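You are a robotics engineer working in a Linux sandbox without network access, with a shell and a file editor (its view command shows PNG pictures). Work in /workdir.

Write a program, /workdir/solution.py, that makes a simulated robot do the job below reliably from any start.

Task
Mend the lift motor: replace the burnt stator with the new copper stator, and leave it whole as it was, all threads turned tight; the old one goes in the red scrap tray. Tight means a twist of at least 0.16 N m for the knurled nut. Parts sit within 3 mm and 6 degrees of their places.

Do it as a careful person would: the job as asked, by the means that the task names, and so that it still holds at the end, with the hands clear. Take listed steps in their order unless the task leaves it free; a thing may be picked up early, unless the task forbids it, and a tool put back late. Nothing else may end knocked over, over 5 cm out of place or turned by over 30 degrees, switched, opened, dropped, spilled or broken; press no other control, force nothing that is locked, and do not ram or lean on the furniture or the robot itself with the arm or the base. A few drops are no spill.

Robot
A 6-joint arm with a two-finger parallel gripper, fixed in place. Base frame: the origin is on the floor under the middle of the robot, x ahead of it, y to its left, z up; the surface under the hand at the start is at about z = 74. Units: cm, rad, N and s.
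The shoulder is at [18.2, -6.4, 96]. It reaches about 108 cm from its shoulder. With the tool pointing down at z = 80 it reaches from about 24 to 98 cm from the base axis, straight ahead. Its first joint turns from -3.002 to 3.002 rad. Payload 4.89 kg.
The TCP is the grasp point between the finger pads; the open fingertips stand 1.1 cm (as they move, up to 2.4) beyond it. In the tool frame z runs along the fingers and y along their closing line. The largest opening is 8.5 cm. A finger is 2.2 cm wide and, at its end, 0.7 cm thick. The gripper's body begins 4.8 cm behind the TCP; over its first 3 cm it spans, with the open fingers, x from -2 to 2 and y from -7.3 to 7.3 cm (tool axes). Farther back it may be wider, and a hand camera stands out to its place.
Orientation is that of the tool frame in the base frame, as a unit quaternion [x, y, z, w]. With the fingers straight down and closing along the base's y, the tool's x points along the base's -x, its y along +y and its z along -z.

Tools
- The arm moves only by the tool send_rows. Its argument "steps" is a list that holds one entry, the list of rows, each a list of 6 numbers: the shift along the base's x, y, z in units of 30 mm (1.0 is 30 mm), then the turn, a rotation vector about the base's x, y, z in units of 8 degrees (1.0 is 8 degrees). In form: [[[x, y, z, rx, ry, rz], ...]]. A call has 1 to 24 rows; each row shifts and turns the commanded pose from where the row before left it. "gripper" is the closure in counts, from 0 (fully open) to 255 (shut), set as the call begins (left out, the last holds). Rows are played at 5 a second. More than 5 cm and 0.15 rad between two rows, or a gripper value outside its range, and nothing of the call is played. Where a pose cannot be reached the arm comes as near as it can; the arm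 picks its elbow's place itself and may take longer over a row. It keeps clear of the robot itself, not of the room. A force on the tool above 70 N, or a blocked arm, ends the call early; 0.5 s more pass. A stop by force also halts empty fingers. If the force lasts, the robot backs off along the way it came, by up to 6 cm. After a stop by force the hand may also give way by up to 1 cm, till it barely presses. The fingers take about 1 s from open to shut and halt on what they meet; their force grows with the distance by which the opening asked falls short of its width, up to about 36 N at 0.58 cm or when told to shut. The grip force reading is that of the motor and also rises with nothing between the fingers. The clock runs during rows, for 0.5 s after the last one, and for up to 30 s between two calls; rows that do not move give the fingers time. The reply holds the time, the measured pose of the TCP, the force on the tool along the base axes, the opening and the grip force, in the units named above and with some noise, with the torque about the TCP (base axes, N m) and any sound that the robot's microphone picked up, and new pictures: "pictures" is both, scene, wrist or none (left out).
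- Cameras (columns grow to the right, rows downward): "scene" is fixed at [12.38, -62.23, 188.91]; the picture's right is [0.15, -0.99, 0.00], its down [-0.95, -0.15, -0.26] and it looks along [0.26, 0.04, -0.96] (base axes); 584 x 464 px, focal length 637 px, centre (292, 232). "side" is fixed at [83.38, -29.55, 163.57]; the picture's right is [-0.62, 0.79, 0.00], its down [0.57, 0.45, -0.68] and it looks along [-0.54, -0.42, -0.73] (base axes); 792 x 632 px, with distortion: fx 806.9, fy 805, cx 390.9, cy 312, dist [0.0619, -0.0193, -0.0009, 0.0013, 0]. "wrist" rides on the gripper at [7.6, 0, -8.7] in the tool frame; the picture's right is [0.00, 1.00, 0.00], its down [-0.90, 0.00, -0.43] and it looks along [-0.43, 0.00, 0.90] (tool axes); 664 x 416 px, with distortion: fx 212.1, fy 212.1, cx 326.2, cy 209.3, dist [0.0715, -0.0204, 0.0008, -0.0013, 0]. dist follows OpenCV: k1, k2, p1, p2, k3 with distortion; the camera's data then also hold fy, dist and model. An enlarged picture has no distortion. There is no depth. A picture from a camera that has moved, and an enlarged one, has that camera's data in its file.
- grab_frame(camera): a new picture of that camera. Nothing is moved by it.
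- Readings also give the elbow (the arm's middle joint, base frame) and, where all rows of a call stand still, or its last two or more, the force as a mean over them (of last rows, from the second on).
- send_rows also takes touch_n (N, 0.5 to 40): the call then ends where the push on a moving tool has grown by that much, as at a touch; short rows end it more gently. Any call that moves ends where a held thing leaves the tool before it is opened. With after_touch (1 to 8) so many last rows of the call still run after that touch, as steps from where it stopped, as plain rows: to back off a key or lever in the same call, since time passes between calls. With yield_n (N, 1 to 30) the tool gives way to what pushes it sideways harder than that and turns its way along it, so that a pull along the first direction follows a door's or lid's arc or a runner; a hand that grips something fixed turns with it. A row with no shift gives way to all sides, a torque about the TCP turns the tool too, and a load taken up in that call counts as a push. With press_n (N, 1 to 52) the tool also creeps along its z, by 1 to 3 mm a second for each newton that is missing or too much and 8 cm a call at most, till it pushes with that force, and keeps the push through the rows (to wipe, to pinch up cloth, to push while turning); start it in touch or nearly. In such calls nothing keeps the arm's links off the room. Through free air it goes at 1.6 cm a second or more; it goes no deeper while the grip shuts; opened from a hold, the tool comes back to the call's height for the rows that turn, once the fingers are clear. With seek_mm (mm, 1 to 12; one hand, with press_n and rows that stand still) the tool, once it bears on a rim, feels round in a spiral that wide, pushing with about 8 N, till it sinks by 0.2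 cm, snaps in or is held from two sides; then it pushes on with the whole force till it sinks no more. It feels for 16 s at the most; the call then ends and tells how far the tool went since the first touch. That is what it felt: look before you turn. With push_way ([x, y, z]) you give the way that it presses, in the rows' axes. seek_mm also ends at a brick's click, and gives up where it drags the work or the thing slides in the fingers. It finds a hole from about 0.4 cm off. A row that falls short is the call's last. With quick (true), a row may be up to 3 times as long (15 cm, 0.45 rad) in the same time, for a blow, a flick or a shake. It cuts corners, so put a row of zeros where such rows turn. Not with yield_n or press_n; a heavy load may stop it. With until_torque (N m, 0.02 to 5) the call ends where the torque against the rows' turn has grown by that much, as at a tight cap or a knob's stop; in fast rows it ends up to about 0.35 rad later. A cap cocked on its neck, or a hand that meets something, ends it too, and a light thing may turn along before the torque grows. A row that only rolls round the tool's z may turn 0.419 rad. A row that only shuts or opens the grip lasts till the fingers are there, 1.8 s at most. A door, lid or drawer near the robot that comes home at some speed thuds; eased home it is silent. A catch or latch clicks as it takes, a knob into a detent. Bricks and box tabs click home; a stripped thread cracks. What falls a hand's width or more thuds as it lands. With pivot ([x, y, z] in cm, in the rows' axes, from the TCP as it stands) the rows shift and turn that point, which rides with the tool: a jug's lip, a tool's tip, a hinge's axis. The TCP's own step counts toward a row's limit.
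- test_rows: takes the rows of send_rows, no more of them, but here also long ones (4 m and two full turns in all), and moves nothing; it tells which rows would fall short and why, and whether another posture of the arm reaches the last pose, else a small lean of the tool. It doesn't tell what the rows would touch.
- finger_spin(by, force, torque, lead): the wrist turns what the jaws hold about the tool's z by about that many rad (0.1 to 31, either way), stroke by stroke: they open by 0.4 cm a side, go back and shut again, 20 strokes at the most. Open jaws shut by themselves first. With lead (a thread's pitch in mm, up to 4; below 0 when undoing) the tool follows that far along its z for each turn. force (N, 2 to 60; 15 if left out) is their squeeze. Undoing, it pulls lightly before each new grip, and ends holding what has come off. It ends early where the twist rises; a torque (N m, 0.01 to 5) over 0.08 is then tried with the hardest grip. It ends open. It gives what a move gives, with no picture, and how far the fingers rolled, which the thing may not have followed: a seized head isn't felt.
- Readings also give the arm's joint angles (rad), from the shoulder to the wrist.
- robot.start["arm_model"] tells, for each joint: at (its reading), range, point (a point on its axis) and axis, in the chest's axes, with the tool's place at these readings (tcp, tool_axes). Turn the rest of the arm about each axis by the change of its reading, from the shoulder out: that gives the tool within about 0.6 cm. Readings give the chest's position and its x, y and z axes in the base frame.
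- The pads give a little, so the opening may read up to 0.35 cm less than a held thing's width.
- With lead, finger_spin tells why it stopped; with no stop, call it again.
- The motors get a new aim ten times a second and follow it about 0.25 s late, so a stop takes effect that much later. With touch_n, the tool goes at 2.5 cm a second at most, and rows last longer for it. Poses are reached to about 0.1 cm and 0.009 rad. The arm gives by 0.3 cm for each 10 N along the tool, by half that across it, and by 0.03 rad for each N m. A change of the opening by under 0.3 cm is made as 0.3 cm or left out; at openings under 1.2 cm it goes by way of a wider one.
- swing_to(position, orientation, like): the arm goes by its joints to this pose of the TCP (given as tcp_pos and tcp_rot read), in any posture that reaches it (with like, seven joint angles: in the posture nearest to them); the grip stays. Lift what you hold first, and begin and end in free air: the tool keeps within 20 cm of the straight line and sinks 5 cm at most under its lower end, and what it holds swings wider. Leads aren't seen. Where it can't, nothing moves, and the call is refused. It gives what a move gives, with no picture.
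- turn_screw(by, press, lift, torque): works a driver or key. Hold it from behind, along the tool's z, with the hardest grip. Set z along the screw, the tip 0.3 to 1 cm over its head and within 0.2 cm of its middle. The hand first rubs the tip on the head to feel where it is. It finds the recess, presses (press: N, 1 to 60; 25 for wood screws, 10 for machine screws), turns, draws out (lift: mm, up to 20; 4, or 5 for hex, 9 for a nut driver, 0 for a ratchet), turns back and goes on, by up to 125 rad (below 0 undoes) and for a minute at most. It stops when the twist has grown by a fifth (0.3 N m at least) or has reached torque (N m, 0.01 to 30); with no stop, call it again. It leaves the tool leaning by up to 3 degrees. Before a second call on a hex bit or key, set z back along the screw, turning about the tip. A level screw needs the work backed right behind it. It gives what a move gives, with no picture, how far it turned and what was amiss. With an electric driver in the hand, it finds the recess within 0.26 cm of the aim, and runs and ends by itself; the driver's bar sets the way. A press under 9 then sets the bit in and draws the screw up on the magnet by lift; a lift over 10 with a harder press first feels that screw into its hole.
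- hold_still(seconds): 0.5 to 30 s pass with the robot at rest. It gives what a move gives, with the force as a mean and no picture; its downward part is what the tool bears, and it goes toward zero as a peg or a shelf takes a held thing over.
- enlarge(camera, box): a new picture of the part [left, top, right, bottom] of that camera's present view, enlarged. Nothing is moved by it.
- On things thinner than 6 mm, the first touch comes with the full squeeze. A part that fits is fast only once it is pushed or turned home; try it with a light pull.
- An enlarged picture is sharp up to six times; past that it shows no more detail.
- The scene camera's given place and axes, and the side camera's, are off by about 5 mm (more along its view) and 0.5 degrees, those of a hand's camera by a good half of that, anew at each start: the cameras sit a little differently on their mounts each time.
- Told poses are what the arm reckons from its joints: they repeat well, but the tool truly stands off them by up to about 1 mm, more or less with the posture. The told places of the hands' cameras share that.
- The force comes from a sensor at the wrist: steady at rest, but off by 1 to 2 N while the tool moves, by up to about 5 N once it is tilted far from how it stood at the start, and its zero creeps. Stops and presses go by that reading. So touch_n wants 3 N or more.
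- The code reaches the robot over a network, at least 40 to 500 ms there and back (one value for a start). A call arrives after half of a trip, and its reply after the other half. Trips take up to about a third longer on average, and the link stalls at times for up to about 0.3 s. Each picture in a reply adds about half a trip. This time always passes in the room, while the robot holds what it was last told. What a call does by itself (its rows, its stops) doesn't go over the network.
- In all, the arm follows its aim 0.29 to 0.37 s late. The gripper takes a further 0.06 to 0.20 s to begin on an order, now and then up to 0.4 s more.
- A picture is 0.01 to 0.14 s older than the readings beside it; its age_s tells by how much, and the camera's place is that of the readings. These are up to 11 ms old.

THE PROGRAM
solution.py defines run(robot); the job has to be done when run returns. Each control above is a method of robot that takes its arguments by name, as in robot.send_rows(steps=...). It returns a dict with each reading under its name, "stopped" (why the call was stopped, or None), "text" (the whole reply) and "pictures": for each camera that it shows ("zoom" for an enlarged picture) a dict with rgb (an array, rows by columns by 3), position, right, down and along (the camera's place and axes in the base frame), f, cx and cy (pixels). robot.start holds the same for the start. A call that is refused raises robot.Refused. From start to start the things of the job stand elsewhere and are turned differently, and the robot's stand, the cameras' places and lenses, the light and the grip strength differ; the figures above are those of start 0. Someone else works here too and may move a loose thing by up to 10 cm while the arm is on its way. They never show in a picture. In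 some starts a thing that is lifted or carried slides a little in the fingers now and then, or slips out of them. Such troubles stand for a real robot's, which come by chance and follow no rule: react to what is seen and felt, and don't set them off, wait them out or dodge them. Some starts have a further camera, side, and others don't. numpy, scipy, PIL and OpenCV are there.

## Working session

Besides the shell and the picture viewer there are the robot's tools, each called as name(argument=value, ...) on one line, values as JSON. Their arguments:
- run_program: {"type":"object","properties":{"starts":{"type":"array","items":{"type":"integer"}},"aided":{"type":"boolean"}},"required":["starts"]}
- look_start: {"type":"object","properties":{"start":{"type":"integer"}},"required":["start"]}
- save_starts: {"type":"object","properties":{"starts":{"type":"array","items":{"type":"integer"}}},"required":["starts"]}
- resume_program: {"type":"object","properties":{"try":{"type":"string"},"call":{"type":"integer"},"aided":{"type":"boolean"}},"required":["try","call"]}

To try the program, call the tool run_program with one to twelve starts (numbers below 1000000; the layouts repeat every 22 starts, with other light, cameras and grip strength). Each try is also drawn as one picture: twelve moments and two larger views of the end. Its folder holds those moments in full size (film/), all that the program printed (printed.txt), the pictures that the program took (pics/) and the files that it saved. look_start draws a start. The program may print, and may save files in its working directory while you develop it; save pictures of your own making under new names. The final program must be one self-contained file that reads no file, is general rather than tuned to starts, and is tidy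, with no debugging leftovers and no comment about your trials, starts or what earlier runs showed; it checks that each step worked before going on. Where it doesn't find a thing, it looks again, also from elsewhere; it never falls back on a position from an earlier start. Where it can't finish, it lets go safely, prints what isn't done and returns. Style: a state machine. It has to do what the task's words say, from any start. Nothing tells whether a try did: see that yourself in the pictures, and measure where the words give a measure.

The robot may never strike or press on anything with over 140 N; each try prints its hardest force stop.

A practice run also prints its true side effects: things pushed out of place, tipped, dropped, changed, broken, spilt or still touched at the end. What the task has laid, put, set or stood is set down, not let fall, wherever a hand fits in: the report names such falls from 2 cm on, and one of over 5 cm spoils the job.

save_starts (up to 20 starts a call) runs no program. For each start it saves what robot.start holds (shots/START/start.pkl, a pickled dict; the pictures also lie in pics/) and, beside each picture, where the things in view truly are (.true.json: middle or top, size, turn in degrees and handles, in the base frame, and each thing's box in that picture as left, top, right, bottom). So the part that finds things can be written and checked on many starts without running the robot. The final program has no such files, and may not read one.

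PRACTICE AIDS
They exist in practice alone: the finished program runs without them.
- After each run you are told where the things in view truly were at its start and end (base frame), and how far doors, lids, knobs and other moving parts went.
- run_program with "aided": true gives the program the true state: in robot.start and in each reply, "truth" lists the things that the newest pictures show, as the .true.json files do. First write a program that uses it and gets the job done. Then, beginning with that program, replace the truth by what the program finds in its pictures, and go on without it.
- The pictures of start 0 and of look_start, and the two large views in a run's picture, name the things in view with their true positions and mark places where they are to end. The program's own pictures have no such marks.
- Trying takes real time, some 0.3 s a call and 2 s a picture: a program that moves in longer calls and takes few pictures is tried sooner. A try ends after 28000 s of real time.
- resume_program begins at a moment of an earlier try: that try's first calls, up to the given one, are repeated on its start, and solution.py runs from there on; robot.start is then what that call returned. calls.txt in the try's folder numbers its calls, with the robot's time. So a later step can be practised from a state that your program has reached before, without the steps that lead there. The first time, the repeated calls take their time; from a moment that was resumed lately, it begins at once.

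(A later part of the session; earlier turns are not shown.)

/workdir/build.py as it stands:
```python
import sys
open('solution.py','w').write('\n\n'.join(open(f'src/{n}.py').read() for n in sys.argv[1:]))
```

```bash
cd /workdir && ls && cat mk.sh && wc -l src/*.py && cat src/head.py src/parts.py src/view.py src/fit.py
```

```text
build.py
cal1.py
cal2.py
col.py
col2.py
dev.py
dv.py
e1.py
e2.py
e3.py
e4.py
e5.py
e6.py
fix.pkl
geo.py
lib0.py
m.png
mk.sh
mont.py
ov.py
ov0.png
ov1.png
pics
runs
shots
show.py
solution.py
src
start0
t1.py
t2.py
t3.py
t4.py
#!/bin/bash
cd /workdir && python3 build.py head parts view fit scene close arm bench job "$@" && python3 -c "import solution"
   80 src/aided.py
  174 src/arm.py
   65 src/arm0.py
   75 src/bench.py
  112 src/close.py
   50 src/debug.py
   55 src/exp1.py
   92 src/fit.py
   48 src/head.py
  559 src/job.py
   49 src/parts.py
  140 src/scene.py
   47 src/view.py
 1546 total
"""Mends the lift motor: takes it apart, scraps the burnt stator, and rebuilds it with the copper one.

Lengths are in cm, angles in rad, places in the base frame. The hand's attitude is a yaw (the
direction away from its camera) and a lean about the closing line (positive: camera side up).
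"""
import math
from collections import Counter, namedtuple
from enum import Enum, auto
from itertools import chain, product

import cv2
import numpy as np
from scipy.ndimage import gaussian_filter1d
from scipy.optimize import least_squares, minimize
from scipy.spatial.transform import Rotation as Rot

TURN = 2 * math.pi
UP = np.array([0.0, 0.0, 1.0])
DOWN = Rot.from_quat([0, 1, 0, 0])


class Slipped(Exception):
    """The held part has left the fingers."""


class Blocked(Exception):
    """A move was stopped by something in its way, or is out of reach."""


class GiveUp(Exception):
    """The job cannot be finished."""


def wrap(angle, period=TURN):
    return (angle + period / 2) % period - period / 2


def heading(angle):
    return np.array([math.cos(angle), math.sin(angle), 0.0])


def at(place, z):
    return np.array([place[0], place[1], z], float)


def apart(a, b):
    """Level distance."""
    return math.hypot(a[0] - b[0], a[1] - b[1])
# An edge on a part's top face: outward across it, the colour `mix` rises (or with `either`, changes) by `step`.
Ring = namedtuple("Ring", "radius mix step x y either", defaults=(0.0, 0.0, False))
# Marks that repeat `count` times round the axis, between two radii.
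Pattern = namedtuple("Pattern", "count radii mix")
# Where a part is: the middle of its top face, the way that face looks, the turn of its pattern.
Pose = namedtuple("Pose", "face axis spin")


class Part:
    """A part of the motor. `profile` holds its cylinders (bottom, top, radius), the gripped one
    first; `seat` is the height of its foot over the table in the whole motor, `hold` that of the
    fingertips over its foot; at least the share `share` of it shows in its `colour`."""

    def __init__(self, name, profile, seat, hold, colour, share, rings, pattern=None, period=None):
        self.name, self.profile, self.seat, self.hold = name, profile, seat, hold
        self.colour, self.share, self.rings, self.pattern = colour, share, rings, pattern
        self.period = TURN / pattern.count if pattern else period
        bottom, self.face, self.radius = profile[0]
        self.thickness = self.face - bottom
        self.opening = min(2 * self.radius + 2.0, 8.5)

    def middle(self, pose):
        """The middle of the gripped cylinder."""
        return pose.face - pose.axis * self.thickness / 2

    def depth(self, axis):
        """How far the lowest point lies below the middle of the top face."""
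        return max((self.face - z) * axis[2] + radius * math.hypot(axis[0], axis[1])
                   for bottom, top, radius in self.profile for z in (bottom, top))


NUT = Part("knurled nut", [(0.8, 2.2, 1.5), (0.0, 0.8, 0.8)], 9.6, 0.65, "gold", 0.4,
           [Ring(0.525, (1, 0, -1), 0.3), Ring(1.46, (-1, 0, 1), 0.15)])
PROPELLER = Part("propeller", [(0.0, 1.4, 1.2)], 8.2, 0.15, "pale", 0.35,
                 [Ring(1.195, (-1, -1, -1), 0.05, either=True), Ring(0.515, (1, 1, 1), 0.1)], period=TURN / 2)
BELL = Part("bell", [(0.0, 2.8, 2.85), (2.8, 3.4, 1.1)], 4.8, 0.8, "red", 0.08,
            [Ring(2.835, (-1, 1, 0), 0.3)]
            + [Ring(0.44, (1, -1, 0), 0.3, *(1.95 * heading(k * TURN / 8)[:2])) for k in range(8)],
            Pattern(8, (1.7, 2.2), (-1, 1, 0)))
BURNT = Part("burnt stator", [(0.0, 2.0, 2.3)], 4.6, 0.4, "dark", 0.3,
             [Ring(1.19, (-1, 0, 0), 0.2)], Pattern(12, (1.55, 2.0), (1, 0, -1)))
COPPER = Part("copper stator", [(0.0, 2.0, 2.3)], 4.6, 0.4, "copper", 0.06,
              [Ring(1.197, (0, 0, -1), 0.2)], Pattern(12, (1.55, 2.0), (1, 0, -1)))

TABLE = 74.0                    # nominal; gauged by touch before anything is moved
NUT_TOP, SHAFT_TOP = 11.8, 11.4  # heights over the table
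TRAY_FLOOR, TRAY_RIM, TRAY_INSIDE = 0.4, 2.5, 5.0
CARRY, LOOKOUT = 16.5, 30.0     # heights of the TCP over the table
PITCH, TIGHT = 1.25, 0.28       # the thread in mm; the nut's twist in N m, well over the 0.16 asked
class View:
    """A picture with its camera; `fix` corrects what is told of it: shift, turn (camera axes), focal length."""

    def __init__(self, picture, fix=None, rows=None):
        self.picture = picture
        self.rgb = np.ascontiguousarray(picture["rgb"][:rows])
        told = Rot.from_matrix([picture["right"], picture["down"], picture["along"]]).as_matrix()
        fix = np.zeros(7) if fix is None else fix
        self.origin = np.asarray(picture["position"], float) + fix[:3] @ told
        self.axes = Rot.from_rotvec(fix[3:6]).as_matrix() @ told
        self.focal = np.array([picture["f"], picture.get("fy", picture["f"])], float) * (1 + fix[6])
        self.centre = np.array([picture["cx"], picture["cy"]], float) - 0.5
        self.dist = picture.get("dist")

    def project(self, points):
        """Pixels of base-frame points; far outside the picture for points it cannot show."""
        d = (np.asarray(points, float) - self.origin) @ self.axes.T
        xy = d[..., :2] / np.maximum(d[..., 2:], 1e-3)
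        if self.dist is not None:
            k1, k2, p1, p2, k3 = self.dist
            x, y = xy[..., 0], xy[..., 1]
            r2 = np.minimum(x * x + y * y, 3.2)
            gain = 1 + r2 * (k1 + r2 * (k2 + r2 * k3))
            xy = np.stack([x * gain + 2 * p1 * x * y + p2 * (r2 + 2 * x * x),
                           y * gain + 2 * p2 * x * y + p1 * (r2 + 2 * y * y)], -1)
        return np.clip(xy * self.focal + self.centre, -9999, 9999)

    def sample(self, pixels, blur=0.0):
        """Colours at a 2-D array of pixels, and which of them lie inside the picture."""
        image = self.rgb.astype(np.float32)
        if blur > 0.3:
            image = cv2.GaussianBlur(image, (0, 0), blur)
        pixels = pixels.astype(np.float32)
        inside = ((pixels >= 0) & (pixels <= np.array(image.shape[1::-1]) - 1)).all(-1)
        return cv2.remap(image, pixels, None, cv2.INTER_LINEAR, borderMode=cv2.BORDER_REPLICATE), inside

    def scale(self, point):
        """Pixels per cm at a point."""
        return self.focal[0] / max((np.asarray(point) - self.origin) @ self.axes[2], 1e-3)

    def plan(self, middle, half, cell):
        """The level plane through `middle` as seen from straight above: rows along y, columns along x."""
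        n = round(half / cell)
        steps = np.arange(-n, n + 1) * cell
        x, y = np.meshgrid(middle[0] + steps, middle[1] + steps)
        pixels = self.project(np.dstack([x, y, np.full_like(x, middle[2])]))
        return self.sample(pixels, 0.4 * cell * self.scale(middle))
def tone(rgb, mix):
    """A mix of the logarithms of red, green and blue: unchanged by the strength of the light."""
    return np.log(np.maximum(rgb, 0) + 6.0) @ np.asarray(mix, np.float32)


def ring_points(ring, count):
    """Points of a ring in its part's axes, and the outward directions at them."""
    angle = (np.arange(count) + 0.5) * TURN / count
    out = np.stack([np.cos(angle), np.sin(angle), np.zeros(count)], 1)
    return np.array([ring.x, ring.y, 0.0]) + ring.radius * out, out


def rough_centre(view, rings, guess, radius):
    """Where, within `radius` of the guess and at its height, the rings round the axis show best."""
    cell, total = 0.04, 0.0
    rings = [ring for ring in rings if ring.x == ring.y == 0]
    margin = round(max(ring.radius for ring in rings) / cell) + 4
    image, inside = view.plan(guess, round(radius / cell + margin) * cell, cell)
    for ring in rings:
        level = cv2.GaussianBlur(tone(image, ring.mix), (0, 0), 1.2)
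        gy, gx = np.gradient(level)
        weight = inside / (np.hypot(gx, gy) + ring.step / 8)
        y, x = np.mgrid[-margin:margin + 1, -margin:margin + 1] * cell
        r = np.hypot(x, y) + 1e-9
        band = np.exp(-0.5 * ((r - ring.radius) / (1.2 * cell)) ** 2)
        band /= band.sum()
        total = total + sum(cv2.filter2D((g * weight).astype(np.float32), -1, band * axis / r)
                            for g, axis in ((gx, x), (gy, y)))
    total = total[margin:-margin, margin:-margin]
    row, column = np.unravel_index(np.argmax(total), total.shape)
    return np.add(guess, [(column - len(total) // 2) * cell, (row - len(total) // 2) * cell, 0])


def find_edges(view, ring, centre, turn, span):
    """Rays to the edge of a ring, sought within `span` of where it should be; weak edges left out."""
    points, out = ring_points(ring, int(np.clip(ring.radius * 100, 40, 140)))
    along = np.cross([0, 0, 1], out)
    steps = np.linspace(-span - 0.04, span + 0.04, 2 * round((span + 0.04) / 0.008) + 1)
    lines = points[:, None] + steps[None, :, None] * out[:, None]
    profile, seen = 0.0, True
    for side in (-0.02, 0.0, 0.02):
        rgb, inside = view.sample(view.project(centre + (lines + side * along[:, None]) @ turn.T))
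        profile, seen = profile + rgb / 3, seen & inside.all(1)
    level = gaussian_filter1d(tone(profile, ring.mix), 1.5, axis=1)
    rise = level[:, 8:] - level[:, :-8]
    slope = np.gradient(gaussian_filter1d(profile @ np.asarray(ring.mix), 2.0, axis=1), axis=1)[:, 4:-4]
    if ring.either:
        rise, slope = np.abs(rise), np.abs(slope)
    best = np.argmax(rise * np.exp(-0.5 * (steps[4:-4] / (1.2 * span)) ** 2), 1)
    near = np.abs(np.arange(rise.shape[1]) - best[:, None]) <= 4
    weight = np.maximum(slope, 0) ** 3 * near + 1e-9 * near
    where = weight @ steps[4:-4] / weight.sum(1)
    strong = seen & (rise[np.arange(len(best)), best] > ring.step)
    rays = centre + (points + where[:, None] * out) @ turn.T - view.origin
    return rays[strong], len(points)


def fit_rings(view, rings, centre, spin=0.0, free=False):
    """Fits a part's rings to the picture: its place at a known height, or with `free` its
    height and tilt too. Gives the centre, the direction of the axis and the share of edges met."""
    def pose(v):
        return centre + v[:3], (Rot.from_rotvec([v[3], v[4], 0]) * Rot.from_rotvec([0, 0, spin])).as_matrix()

    def misses(v):
        middle, turn = pose(v)
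        eye = (view.origin - middle) @ turn
        parts = []
        for ring, rays in zip(rings, edges):
            rays = rays @ turn
            hits = eye + rays * (-eye[2] / rays[:, 2:])
            parts.append(np.hypot(hits[:, 0] - ring.x, hits[:, 1] - ring.y) - ring.radius)
        return np.concatenate(parts)

    values = np.zeros(5)
    for span, loose in ((0.16, False), (0.10, free), (0.06, free), (0.04, free)):
        edges, counts = zip(*(find_edges(view, ring, *pose(values), span) for ring in rings))
        if sum(map(len, edges)) < 12:
            return centre, UP, 0.0
        n = 5 if loose else 2
        values[:n] = least_squares(lambda v: np.r_[misses(np.r_[v, values[n:]]), 0.02 * v], values[:n],
                                   loss="cauchy", f_scale=span / 4).x
    middle, turn = pose(values)
    return middle, turn[:, 2], np.sum(np.abs(misses(values)) < 0.035) / sum(counts)


def pattern_spin(view, centre, pattern):
    """The direction of one of the marks of a pattern."""
    angle = np.arange(240) * TURN / 240
    radii = np.linspace(*pattern.radii, 8)[:, None]
    points = np.add(centre, np.dstack([radii * np.cos(angle), radii * np.sin(angle), np.zeros((8, 240))]))
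    level = tone(view.sample(view.project(points), 1.0)[0], pattern.mix).mean(0)
    return np.angle(np.mean(level * np.exp(1j * pattern.count * angle))) / pattern.count
```

```bash
cd /workdir && cat src/scene.py src/close.py
```

```text
def tint(rgb):
    """Redness and blueness against green."""
    return tone(rgb, (1, -1, 0)), tone(rgb, (0, -1, 1))


def table_colour(view):
    """Tint and brightness of the table's mat: the commonest greenish colour of a wide picture."""
    rgb = cv2.GaussianBlur(view.rgb.astype(np.float32), (0, 0), 1.5).reshape(-1, 3)
    red, blue = tint(rgb)
    bright = rgb[:, 1] > 35
    counts, reds, blues = np.histogram2d(red[bright], blue[bright], [np.arange(-0.3, 0.12, 0.01), np.arange(-0.6, 0.1, 0.01)])
    i, j = np.unravel_index(np.argmax(cv2.GaussianBlur(counts, (0, 0), 2)), counts.shape)
    alike = (np.abs(red - reds[i]) < 0.04) & (np.abs(blue - blues[j]) < 0.08)
    return reds[i] + 0.005, blues[j] + 0.005, np.median(rgb[alike, 1]) if alike.any() else 100.0


def colour_masks(rgb, table):
    """Sorts pixels by their colour against the table's."""
    red, blue = tint(rgb)
    red, blue, light = red - table[0], blue - table[1], rgb.max(-1) / table[2]
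    hue, vivid = np.degrees(np.arctan2(blue, red)), np.hypot(red, blue) > 0.45
    mat = (red > -0.09) & (red < 0.06) & (np.abs(blue) < 0.17) & (light > 0.22)
    return {"table": mat,
            "pale": (red >= 0.06) & (red < 0.24) & (blue > -0.1) & (blue < 0.2) & (light > 0.5),
            "dark": ~mat & ~vivid & (red > 0.0) & (light <= 0.5),
            "blue": (red < 0.0) & (blue > 0.22),
            "gold": vivid & (hue > -88) & (hue < -55),
            "copper": vivid & (hue >= -52) & (hue < -14),
            "red": vivid & (hue >= -8) & (hue < 25)}


class Patch:
    """A level square of the room as one picture shows it, sorted by colour."""

    def __init__(self, view, table, middle, half, cell):
        rgb, self.seen = view.plan(middle, half, cell)
        self.middle, self.cell = np.asarray(middle, float), cell
        self.masks = {name: mask & self.seen for name, mask in colour_masks(rgb, table).items()}

    def __getitem__(self, name):
        return self.masks[name]

    def place(self, row, column):
        n = len(self.seen) // 2
        return self.middle + [(column - n) * self.cell, (row - n) * self.cell, 0]

    def share(self, mask, shape, reach, angle=0.0):
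        """For each cell, the share of `mask` within a shape laid on it at an angle."""
        steps = np.arange(-math.ceil(reach / self.cell), math.ceil(reach / self.cell) + 1) * self.cell
        x, y = np.meshgrid(steps, steps)
        kernel = shape(x * math.cos(angle) + y * math.sin(angle), y * math.cos(angle) - x * math.sin(angle))
        return cv2.filter2D(mask.astype(np.float32), -1, kernel / kernel.sum(), borderType=cv2.BORDER_CONSTANT)

    def peaks(self, score, least, spacing):
        """Places of the highest scores above `least`, the best first."""
        score, found = score.astype(np.float32), []
        while score.max() > least and len(found) < 4:
            row, column = np.unravel_index(np.argmax(cv2.GaussianBlur(score, (0, 0), 1.0)), score.shape)
            found.append(self.place(row, column))
            cv2.circle(score, (int(column), int(row)), round(spacing / self.cell), 0.0, -1)
        return found


def band(inner, outer):
    return lambda u, v: (np.hypot(u, v) >= inner) & (np.hypot(u, v) <= outer)


def box(length, width):
    return lambda u, v: (np.abs(u) <= length) & (np.abs(v) <= width)


def frame(inner, outer):
    return lambda u, v: outer(u, v) & ~inner(u, v)


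def whole_patch(view, table, z, cell):
    """All of the level z that a wide picture shows well."""
    middle = view.origin + view.axes[2] * (z - view.origin[2]) / min(view.axes[2, 2], -0.5)
    return Patch(view, table, middle, min(1.6 * (view.origin[2] - z), 75.0), cell)


def find_motor(view, table, level):
    """The top of the nut: gold, over a blue plate that has table round it (printed ones have not)."""
    patch = whole_patch(view, table, level + 0.8, 0.5)
    plate = patch.share(patch["blue"], band(0, 7), 7)
    around = patch.share(patch["table"], band(8, 12), 12)
    for place in patch.peaks(plate * (around > 0.3), 0.15, 12):
        top = Patch(view, table, at(place, level + NUT_TOP - 0.3), 9, 0.2)
        for nut in top.peaks(top.share(top["gold"], band(0, 1.5), 1.5), 0.3, 20):
            return at(nut, level + NUT_TOP)
    return None


def find_tray(view, table, level):
    """The middle of the red tray and the direction of a side, or None."""
    patch = whole_patch(view, table, level + 0.7 * TRAY_RIM, 0.4)
    inside, best = patch["red"].astype(np.float32) - patch["table"], (0.4, None)
    on_table = patch.share(patch["table"], band(8, 11), 11) > 0.2
    for angle in np.arange(15) * TURN / 60:
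        score = on_table * (patch.share(inside, box(5.5, 5.5), 8, angle)
                            - 0.5 * patch.share(patch["red"], frame(box(5.5, 5.5), box(7.5, 7.5)), 11, angle))
        if score.max() > best[0]:
            best = score.max(), (patch.peaks(score, 0.0, 999)[0], angle)
    return best[1]


def ground(masks, part):
    """What a part may lie on and be told from: the table, the plate, the tray."""
    return masks["table"] | masks["blue"] | (masks["red"] & (part is not BELL))


def find_loose(view, table, level, part):
    """Places where something of the part's size lies with free ground round it; its colour ranks it."""
    patch = whole_patch(view, table, level + 1.4, 0.3)
    below = ground(patch.masks, part)
    if part is PROPELLER:
        score = np.max([patch.share(patch["pale"], box(12.5, 1.2), 13, angle)
                        * patch.share(below, frame(box(13, 2), box(15, 4)), 16, angle)
                        for angle in np.arange(30) * TURN / 60], 0)
        return patch.peaks(score, 0.25, 14)
    inner, outer = 0.85 * part.radius, part.radius + 3
    body = patch.share(patch.seen & ~below, band(0, inner), inner)
    own = patch.share(patch[part.colour], band(0, inner), inner)
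    around = patch.share(below, band(outer - 2, outer), outer)
    paper = patch.share(patch["pale"], band(outer - 2, outer), outer)
    on_table = patch.share(patch["table"], band(outer, 12), 12) > 0.15
    coloured = (around > 0.45) & (paper < 0.3) & (own > 0.1 * part.share)
    likely = on_table & (body > 0.3) & (coloured | (around > 0.88))
    return patch.peaks(likely * body * around * (0.4 + 0.6 * np.minimum(own / part.share, 1)), 0.12, 2 * outer - 4)


def blade_spin(view, table, face):
    """The direction of the propeller's blades, or None where no blade shows."""
    angle = np.arange(720) * TURN / 720
    radii = np.linspace(6.0, 10.5, 12)[:, None]
    points = face + np.dstack([radii * np.cos(angle), radii * np.sin(angle), np.full((12, 720), -0.7)])
    rgb, inside = view.sample(view.project(points), 0.8)
    pale = (colour_masks(rgb, table)["pale"] & inside).mean(0)
    ridge = gaussian_filter1d(pale, 12, mode="wrap") - gaussian_filter1d(pale, 36, mode="wrap")
    return angle[np.argmax(ridge)] if ridge.max() > 0.15 else None
def sight(view, table, part, guess, radius, free=False):
    """The pose of an upright part near `guess`, at that height unless `free`, and how well it fits."""
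    face = rough_centre(view, part.rings, guess, radius)
    spin = pattern_spin(view, face, part.pattern) if part.pattern else 0.0
    face, axis, quality = fit_rings(view, part.rings, face, spin, free)
    patch = Patch(view, table, face, 0.7 * part.radius, 0.04)
    if patch[part.colour].mean() < part.share or (part is BURNT and patch["copper"].mean() > COPPER.share):
        quality = 0.0
    return Pose(face, axis, pattern_spin(view, face, part.pattern) if part.pattern else 0.0), quality


def solve_lens(pictures, top):
    """The wrist camera's error and the place of the nut, from pictures of its top at a known height."""
    def misses(v):
        errors = [(View(picture, v[:7]).project(np.r_[v[7:], top[2]]) - pixel) / scale
                  for picture, pixel, scale in marks]
        return np.r_[np.concatenate(errors) / 0.01, v[:3] / 0.3, v[3:6] / 0.006, v[6] / 0.01]

    values = np.r_[np.zeros(7), top[:2]]
    for _ in range(3):
        marks, top = [], np.r_[values[7:], top[2]]
        for picture in pictures:
            view = View(picture, values[:7])
            centre, _, quality = fit_rings(view, NUT.rings[:1], rough_centre(view, NUT.rings, top, 1.5))
            if quality > 0.6:
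                marks.append((picture, view.project(centre), view.scale(top)))
        if len(marks) < 5:
            return None
        result = least_squares(misses, values, loss="soft_l1", f_scale=3.0)
        values = result.x
    if np.sqrt(np.mean(result.fun[:-7] ** 2)) > 5:
        return None
    return values[:7], np.r_[values[7:], top[2]]


def crossing(rays):
    """The point nearest to rays given as (origin, point on it), and its largest distance from one."""
    across = []
    for origin, point in rays:
        way = (point - origin) / np.linalg.norm(point - origin)
        across.append(np.eye(3) - np.outer(way, way))
    middle = np.linalg.lstsq(sum(across), sum(a @ ray[0] for a, ray in zip(across, rays)), rcond=None)[0]
    return middle, max(np.linalg.norm(a @ (middle - ray[0])) for a, ray in zip(across, rays))


def sight_across(views, table, part, guess):
    """The pose of a roughly upright part where two or more views show it at one place, or None."""
    fits = [(view.origin, *sight(view, table, part, guess, 3.0, free=True)) for view in views]
    fits = [(origin, pose) for origin, pose, quality in fits if quality > 0.6]
    if len(fits) < 2:
        return None
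    face, miss = crossing([(origin, pose.face) for origin, pose in fits])
    return fits[0][1]._replace(face=face) if miss < 0.15 else None


def evidence(masks, part):
    """Per pixel: 1 for the part's own colour, less for greys it may have, below 0 for all else."""
    grey = (masks["dark"] | masks["pale"]) & (part is not NUT)
    return np.select([masks[part.colour], ground(masks, part), grey], [1.0, -1.0, 0.6], -0.3).astype(np.float32)


def sweep(views, table, part, guess, heights):
    """The place near `guess`, at any of the heights, where all views agree best on the part's bulk."""
    best, radius = (-np.inf, guess), part.radius
    for z in heights:
        score = 0.0
        for view in views:
            patch = Patch(view, table, at(guess, z), 6 + radius, 0.2)
            level = np.where(patch.seen, evidence(patch.masks, part), -1.0) + 1
            score += (patch.share(level, band(0, 0.85 * radius), radius)
                      - 0.5 * patch.share(level, band(radius + 0.8, radius + 2), radius + 2))
        if score.max() > best[0]:
            best = score.max(), patch.place(*np.unravel_index(np.argmax(score), score.shape))
    return best[1]


def fit_outline(views, table, level, part, guess):
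    """The pose of a round part that lies any way round near `guess`, from its outline in several views."""
    shrink = 3
    maps = [cv2.resize(evidence(colour_masks(cv2.GaussianBlur(view.rgb.astype(np.float32), (0, 0), 1.0), table), part),
                       None, fx=1 / shrink, fy=1 / shrink, interpolation=cv2.INTER_AREA) for view in views]
    circle = np.array([heading(k * TURN / 20) for k in range(20)])
    bodies = [np.vstack([radius * circle + UP * (z - part.face) for z in (bottom, top)])
              for bottom, top, radius in part.profile]

    def placed(v):
        turn = Rot.from_rotvec([v[3], v[4], 0])
        axis = turn.apply(UP)
        face = guess + v[:3] + axis * part.thickness / 2
        face[2] = max(face[2], level + part.depth(axis))
        return Pose(face, axis, 0.0), turn

    def covered(v):
        (pose, turn), values = placed(v), []
        for view, picture in zip(views, maps):
            outline = np.zeros(picture.shape, np.uint8)
            for body in bodies:
                pixels = (view.project(pose.face + turn.apply(body)) + 0.5) / shrink - 0.5
                cv2.fillConvexPoly(outline, cv2.convexHull((pixels * 16).astype(np.int32)), 1, shift=4)
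            values.append(picture[outline > 0])
        return np.concatenate(values)

    results = []
    for tilt in [(0, 0), (math.pi, 0)] + [math.pi / 2 * heading(k * TURN / 8)[:2] for k in range(8)]:
        simplex = np.r_[0, 0, 0, tilt] + np.vstack([np.zeros(5), 0.4 * np.eye(5)])
        results.append(minimize(lambda v: -covered(v).sum(), simplex[0], method="Nelder-Mead",
                                options={"initial_simplex": simplex, "xatol": 0.02, "fatol": 5, "maxfev": 250}))
    best = min(results, key=lambda result: result.fun).x
    values = covered(best)
    if len(values) == 0 or values.mean() < 0.15 or np.mean(values > 0.8) < part.share:
        return None
    return placed(best)[0]
```

```bash
cd /workdir && cat src/arm.py src/bench.py src/debug.py
```

```text
def attitude(yaw, lean=0.0):
    return Rot.from_euler("ZY", [yaw, lean]) * DOWN


def finger_length(width):
    """How far the fingertips stand beyond the TCP at an opening."""
    return math.sqrt(5.75 ** 2 - (width / 2 - 0.55) ** 2) - 3.3


class Arm:
    """Moves to absolute poses by relative rows, works the fingers and takes the wrist's pictures."""

    OFFSET, WRIST, TOOL, STRETCH, ROLL = 13.4, 10.0, 24.2, 80.5, 2.95

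    def __init__(self, robot):
        self.robot, self.state = robot, robot.start
        self.shoulder = np.add(robot.start["chest position"], robot.start["arm_model"]["point"][0])
        self.lens = np.zeros(7)
        self.holding = False
        self.rebase()

    @property
    def position(self):
        return np.array(self.state["tcp_pos"], float)

    @property
    def rotation(self):
        return Rot.from_quat(self.state["tcp_rot"])

    def rebase(self):
        """Takes the measured pose as the commanded one."""
        self.aim, self.aim_rotation, self.arrivals = self.position, self.rotation, 1
        joints, axes = self.state["joint angles"], self.rotation.as_matrix()
        rough = joints[0] - joints[-1]
        self.yaw = rough + wrap(math.atan2(-axes[0, 1], axes[1, 1]) - rough)
        self.lean = math.asin(-axes[:, 2] @ heading(self.yaw))

    def call(self, name, **arguments):
        try:
            reply = getattr(self.robot, name)(**arguments)
        except self.robot.Refused as refusal:
            raise Blocked(refusal) from None
        if "tcp_pos" in reply:
            self.state = reply
        return reply

    def posture(self, position, yaw=0.0, lean=0.0):
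        """The stretch of the arm at a pose, and the angles of its first and last joints."""
        axes = attitude(yaw, lean).as_matrix()
        wrist = np.asarray(position) - self.TOOL * axes[:, 2] - self.shoulder
        first = math.atan2(wrist[1], wrist[0]) - math.asin(min(self.OFFSET / np.hypot(*wrist[:2]), 1))
        across = heading(first + TURN / 4)
        link = np.cross(across, axes[:, 2])
        link /= np.linalg.norm(link)
        stretch = np.linalg.norm(wrist + self.WRIST * link - self.OFFSET * across)
        return stretch, first, math.atan2(np.cross(link, axes[:, 0]) @ axes[:, 2], link @ axes[:, 0])

    def outward(self, position):
        """The yaw at which the hand's camera is on the robot's side of the fingers."""
        return self.posture(position)[1]

    def reaches(self, position, yaw=None, lean=0.0):
        stretch, _, last = self.posture(position, self.outward(position) if yaw is None else yaw, lean)
        return 25 < stretch < self.STRETCH and abs(last) < self.ROLL

    def within_reach(self, position):
        """The position, or the nearest one on the way to the robot that the upright hand reaches."""
        inward = at(self.shoulder - position, 0) / apart(self.shoulder, position)
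        for shift in sorted(range(-30, 60), key=abs):
            if self.reaches(position + shift * inward):
                return position + shift * inward
        raise Blocked("out of reach")

    def nearest_yaw(self, position, yaw, period, wish):
        """Of the yaws a period apart, the reachable one nearest to `wish`."""
        yaws = [yaw + k * period for k in range(round(TURN / period))]
        return min(yaws, key=lambda y: abs(wrap(y - wish)) + TURN * (abs(wrap(y - self.outward(position))) > 2.8))

    def move(self, position=None, yaw=None, lean=None, step=None, touch=None, width=None):
        """A straight move, `step` cm a row. With `touch` (N) it tells whether a touch ended it."""
        position = self.aim if position is None else np.asarray(position, float)
        lean = self.lean if lean is None else lean
        if yaw is None:
            yaw = self.yaw
        else:
            first = self.posture(position, yaw, lean)[1]
            yaw = first + wrap(yaw - first)
        shift, swing = position - self.aim, np.array([yaw - self.yaw, lean - self.lean])
        step = step or (1.8 if self.holding else 3.5)
        count = max(1, math.ceil(np.linalg.norm(shift) / step), math.ceil(np.linalg.norm(swing) / 0.13))
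        rows, before = [], self.aim_rotation
        for i in range(1, count + 1):
            after = attitude(*([self.yaw, self.lean] + swing * i / count))
            rows.append(np.r_[shift / count / 3, (after * before.inv()).as_rotvec(degrees=True) / 8].tolist())
            before = after
        options = {} if touch is None else {"touch_n": touch}
        if width is not None:
            options["gripper"] = self.closure(width)
        for i in range(0, count, 24):
            reply = self.call("send_rows", steps=[rows[i:i + 24]], **options)
            short = "out of reach" in reply["text"]
            if reply["stopped"] or short:
                self.rebase()
                self.check_hold()
                if short or touch is None:
                    raise Blocked(reply["stopped"] or "out of reach")
                return True
        # The commanded pose is not told: each arrival refines the estimate of it.
        self.arrivals += 1
        weight = max(1 / self.arrivals, 0.15)
        self.aim = position + weight * (self.position - position)
        self.aim_rotation = Rot.from_rotvec(weight * (self.rotation * before.inv()).as_rotvec()) * before
        self.yaw, self.lean = yaw, lean
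        self.check_hold()
        return False

    def rise_to(self, z):
        """Straight up to at least this height, or up and inward where the reach ends."""
        if self.aim[2] < z - 0.2:
            goal = at(self.aim, z)
            self.move(goal if self.reaches(goal, self.yaw, self.lean) else self.within_reach(goal),
                      step=1.2 if self.holding else 2.5)

    @staticmethod
    def closure(width):
        return int(np.clip(round(255 * (1 - width / 8.5)), 0, 255))

    def grip(self):
        """Shuts the fingers and gives the width of what they hold."""
        self.call("send_rows", steps=[[[0] * 6] * 4], gripper=255)
        self.holding = self.state["width"] > 0.8
        return self.state["width"]

    def release(self, width):
        self.holding = False
        self.call("send_rows", steps=[[[0] * 6] * 3], gripper=self.closure(width))

    def spin(self, direction, torque):
        """Screws the nut between the fingers on (+1) or off (-1) until that stops, and tells why."""
        for _ in range(5):
            reply = self.call("finger_spin", by=31 * direction, force=25, torque=torque, lead=PITCH * direction)
            if reply["stopped"]:
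                break
        self.rebase()
        return reply["stopped"] or ""

    def feel_for_hole(self):
        """Presses lightly and feels round till the held part sinks onto the shaft."""
        self.call("send_rows", steps=[[[0] * 6] * 3], press_n=8, seek_mm=4)
        self.rebase()
        self.check_hold()

    def check_hold(self):
        if self.holding and (self.state["width"] < 0.8 or "left the tool" in (self.state["stopped"] or "")):
            self.holding = False
            raise Slipped()

    def frame(self, camera="wrist"):
        picture = self.call("grab_frame", camera=camera)["pictures"][camera]
        return self.wide(picture) if camera == "wrist" else View(picture)

    def wide(self, picture):
        """A whole wrist picture, without the rows that the hand fills."""
        return View(picture, self.lens, rows=228)

    def zoom(self, point, factor):
        """An enlarged wrist picture round a point."""
        x, y, z = self.rotation.inv().apply(point - self.position) - [7.6, 0, -8.7]
        depth = max(0.9035 * z - 0.4285 * x, 1.0)
        pixel = np.array([326, 209]) + 212 * np.array([y, -0.9035 * x - 0.4285 * z]) / depth
        half = np.array([332, 208]) / factor
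        pixel = np.clip(pixel, half, np.array([664, 416]) - half)
        box = np.r_[pixel - half, pixel + half].round().astype(int).tolist()
        return View(self.call("enlarge", camera="wrist", box=box)["pictures"]["zoom"], self.lens)
class Bench:
    """What is known of the table round the motor: free ground, the tray, and room for the hand."""

    HALF, CELL = 55.0, 0.5
    # The hand as boxes in the tool frame (middle, half sizes): fingers, links, body, camera.
    HAND = np.array([[[0, 0, 0.2], [1.2, 4.0, 2.2]], [[0, 0, -5], [2.0, 7.3, 3.0]],
                     [[0, 0, -17], [4.3, 4.3, 9.0]], [[6.9, 0, -8.7], [2.9, 2.5, 2.2]]])

    def __init__(self, arm, table, top, blades):
        self.arm, self.table = arm, table
        self.level = top[2] - NUT_TOP
        self.axis = at(top, self.level)
        self.facing = arm.nearest_yaw(top, blades, TURN / 2, arm.outward(top))
        self.front = heading(self.facing + TURN / 4)
        self.front *= np.sign(self.front @ (arm.shoulder - top))
        self.free = np.zeros((2 * round(self.HALF / self.CELL) + 1,) * 2, bool)
        steps = np.linspace(-self.HALF, self.HALF, len(self.free))
        self.cells = self.axis + np.dstack([*np.meshgrid(steps, steps), np.zeros(self.free.shape)])
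        self.tray = None

    def note(self, view):
        """Takes in a wide wrist picture made with empty fingers."""
        patch = Patch(view, self.table, self.axis, self.HALF, self.CELL)
        near = np.linalg.norm(self.cells - view.origin, axis=2) < 1.6 * (view.origin[2] - self.level)
        free = cv2.morphologyEx(patch["table"].astype(np.uint8), cv2.MORPH_CLOSE, np.ones((2, 2), np.uint8))
        self.free = np.where(patch.seen & near, free > 0, self.free)

    def take(self, place, radius):
        self.free &= np.linalg.norm(self.cells - at(place, self.level), axis=2) > radius

    def in_tray(self, place, margin=0.0):
        if self.tray is None:
            return False
        middle, angle = self.tray
        offset = at(place - middle, 0)
        return max(abs(offset @ heading(angle)), abs(offset @ heading(angle + TURN / 4))) < TRAY_INSIDE - margin

    def spot(self, room, ahead, blades=None):
        """A free place near the motor and at least `ahead` in front of it, with `room` round it
        if that can be had; with the direction `blades`, round a propeller's length."""
        clear = cv2.distanceTransform(self.free.astype(np.uint8), cv2.DIST_L2, 5) * self.CELL
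        if blades is not None:
            line = np.zeros((45, 45), np.uint8)
            cv2.line(line, *(tuple(int(v) for v in np.round(22 + s * heading(blades)[:2])) for s in (-22, 22)), 1)
            clear = cv2.erode(clear, line)
        offset = self.cells - self.axis
        cost = np.linalg.norm(offset, axis=2) + 8 * np.maximum(room - clear, 0)
        usable = (offset @ self.front >= ahead) & (clear > 0.6 * room)
        for place in self.cells[usable][np.argsort(cost[usable])]:
            if self.arm.reaches(place + UP * (CARRY + 4)):
                return place
        raise GiveUp("no free place on the table")

    def taken(self, middle, yaw, xs, ys):
        """The share of a pair of strips, either side of the hand's middle plane, that is not free ground."""
        x, y = np.meshgrid(np.arange(*xs, 0.5), np.r_[np.arange(*ys, 0.4), -np.arange(*ys, 0.4)])
        points = middle - self.axis + x[..., None] * heading(yaw) + y[..., None] * heading(yaw + TURN / 4)
        index = np.clip(np.round((points + self.HALF) / self.CELL).astype(int), 0, len(self.free) - 1)
        return 1 - self.free[index[..., 1], index[..., 0]].mean()

    def crowding(self, goal, yaw, lean, middle, radius, blades_on):
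        """How badly the hand at a grasp, and on its way there, comes over things or into the motor."""
        back = math.tan(lean)
        cost = (10 * self.taken(middle, yaw, (-1.6, 1.7 + 2 * back), (radius + 0.9, radius + 3.1))
                + 2 * self.taken(middle, yaw, (-2.5 + 5 * back, 2.6 + 5 * back), (radius + 3.1, 9))
                + self.taken(middle, yaw, (-10 + 18 * back, -4 + 18 * back), (0, 3)))
        balls = [(0, 2.5, 2.9), (0, 5.5, 2.9), (0, 8, 1.5), (0, 10.5, 1.0)]
        if blades_on:
            balls += [(along, 8.9, 1.5) for along in np.linspace(-11.5, 11.5, 11)]
        balls = np.array(balls)
        points = self.axis + balls[:, :1] * heading(self.facing) + balls[:, 1:2] * UP
        local = attitude(yaw, lean).inv().apply(points - goal)
        gaps = [np.linalg.norm(np.maximum(np.abs(local + UP * rise - centre) - half, 0), axis=1) - balls[:, 2]
                for rise in (0, 4, 8) for centre, half in self.HAND]
        return cost + 3 * max(1.0 - np.min(gaps), 0)
import pickle as _pickle, sys as _sys, traceback as _tb
_LOG = []; TRUTH = {}
def _keep(name, args, r, tag=''):
    for t in r.get('truth', []): TRUTH[t['name']] = t
    f = _sys._getframe(2); stack = []
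    while f and len(stack) < 6: stack.append(f.f_code.co_name); f = f.f_back
    e = dict(n=len([x for x in _LOG if 'r' in x]), name=name, args=args, stack=stack, tag=TAG[0], r={k: v for k, v in r.items() if k != 'pictures'}, pics={})
    for c, p in r.get('pictures', {}).items():
        e['pics'][c] = dict({k: v for k, v in p.items() if k != 'rgb'}, png=cv2.imencode('.png', np.ascontiguousarray(p['rgb'][..., ::-1]), [cv2.IMWRITE_PNG_COMPRESSION, 1])[1])
    _LOG.append(e); return e
TAG = ['']
def note(*a, **k): _LOG.append(dict(note=' '.join(str(np.round(x, 2)) if isinstance(x, (np.ndarray, float)) else str(x) for x in a), **k))
_call = Arm.call
def _logged(self, name, **a):
    r = _call(self, name, **a); _keep(name, a, r)['lens'] = self.lens.copy(); return r
Arm.call = _logged
NM = {'knurled nut': 'knurled nut', 'propeller': 'lift propeller', 'bell': 'motor bell', 'burnt stator': 'burnt stator', 'copper stator': 'copper stator'}
def _wrapstate(name):
    f = getattr(Job, name)
    def g(self, *a):
        TAG[0] = name + ' ' + (self.part.name if self.part else '')
        note('>', TAG[0], 't', self.arm.state['time_s'], free=None if self.bench is None or name not in ('park', 'grasp') else np.packbits(self.bench.free))
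        return f(self, *a)
    setattr(Job, name, g)
for _s in State:
    if _s.name != 'DONE': _wrapstate(_s.name.lower())
def _spy(owner, name, show):
    f = owner[name] if isinstance(owner, dict) else getattr(owner, name)
    def g(*a, **k):
        r = f(*a, **k); note('   ', name, *show(a, r)); return r
    if isinstance(owner, dict): owner[name] = g
    else: setattr(owner, name, g)
def _tr(part):
    t = TRUTH.get(NM[part.name]); return 'TRUE %s yaw %s tilt %s' % (t['centre'], t['yaw'], t['tilt']) if t else ''
_spy(globals(), 'sight', lambda a, r: (r[0].face, np.degrees(r[0].axis[:2]).round(1), 'spin', math.degrees(r[0].spin), 'q', float(r[1]), _tr(a[2])))
_spy(globals(), 'blade_spin', lambda a, r: (r and math.degrees(r), _tr(PROPELLER)))
_spy(globals(), 'solve_lens', lambda a, r: (r and (r[0].round(3), r[1].round(2)),))
_spy(globals(), 'find_tray', lambda a, r: (r and (r[0].round(1), round(math.degrees(r[1]))), TRUTH.get('red scrap tray')))
_spy(globals(), 'find_loose', lambda a, r: (np.round(r, 1).tolist(), _tr(a[3])))
_spy(globals(), 'fit_outline', lambda a, r: (r and (r.face.round(2), r.axis.round(2)), _tr(a[3])))
_spy(Job, 'judge', lambda a, r: (a[1].face, a[1].axis, r.name))
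_spy(Job, 'choose_grasp', lambda a, r: (np.degrees(r).round(), 'facing', math.degrees(a[0].bench.facing)))
_spy(Job, 'measure_hold', lambda a, r: (r, a[0].held.face, np.degrees(a[0].held.axis[:2]).round(1)))
_spy(Bench, 'spot', lambda a, r: (r - a[0].axis,))
_run = run
def run(robot):
    _keep('start', {}, robot.start)
    try: _run(robot)
    except Exception: _tb.print_exc(); note('CRASH', _tb.format_exc())
    _pickle.dump(_LOG, open('log.pkl', 'wb'))
```

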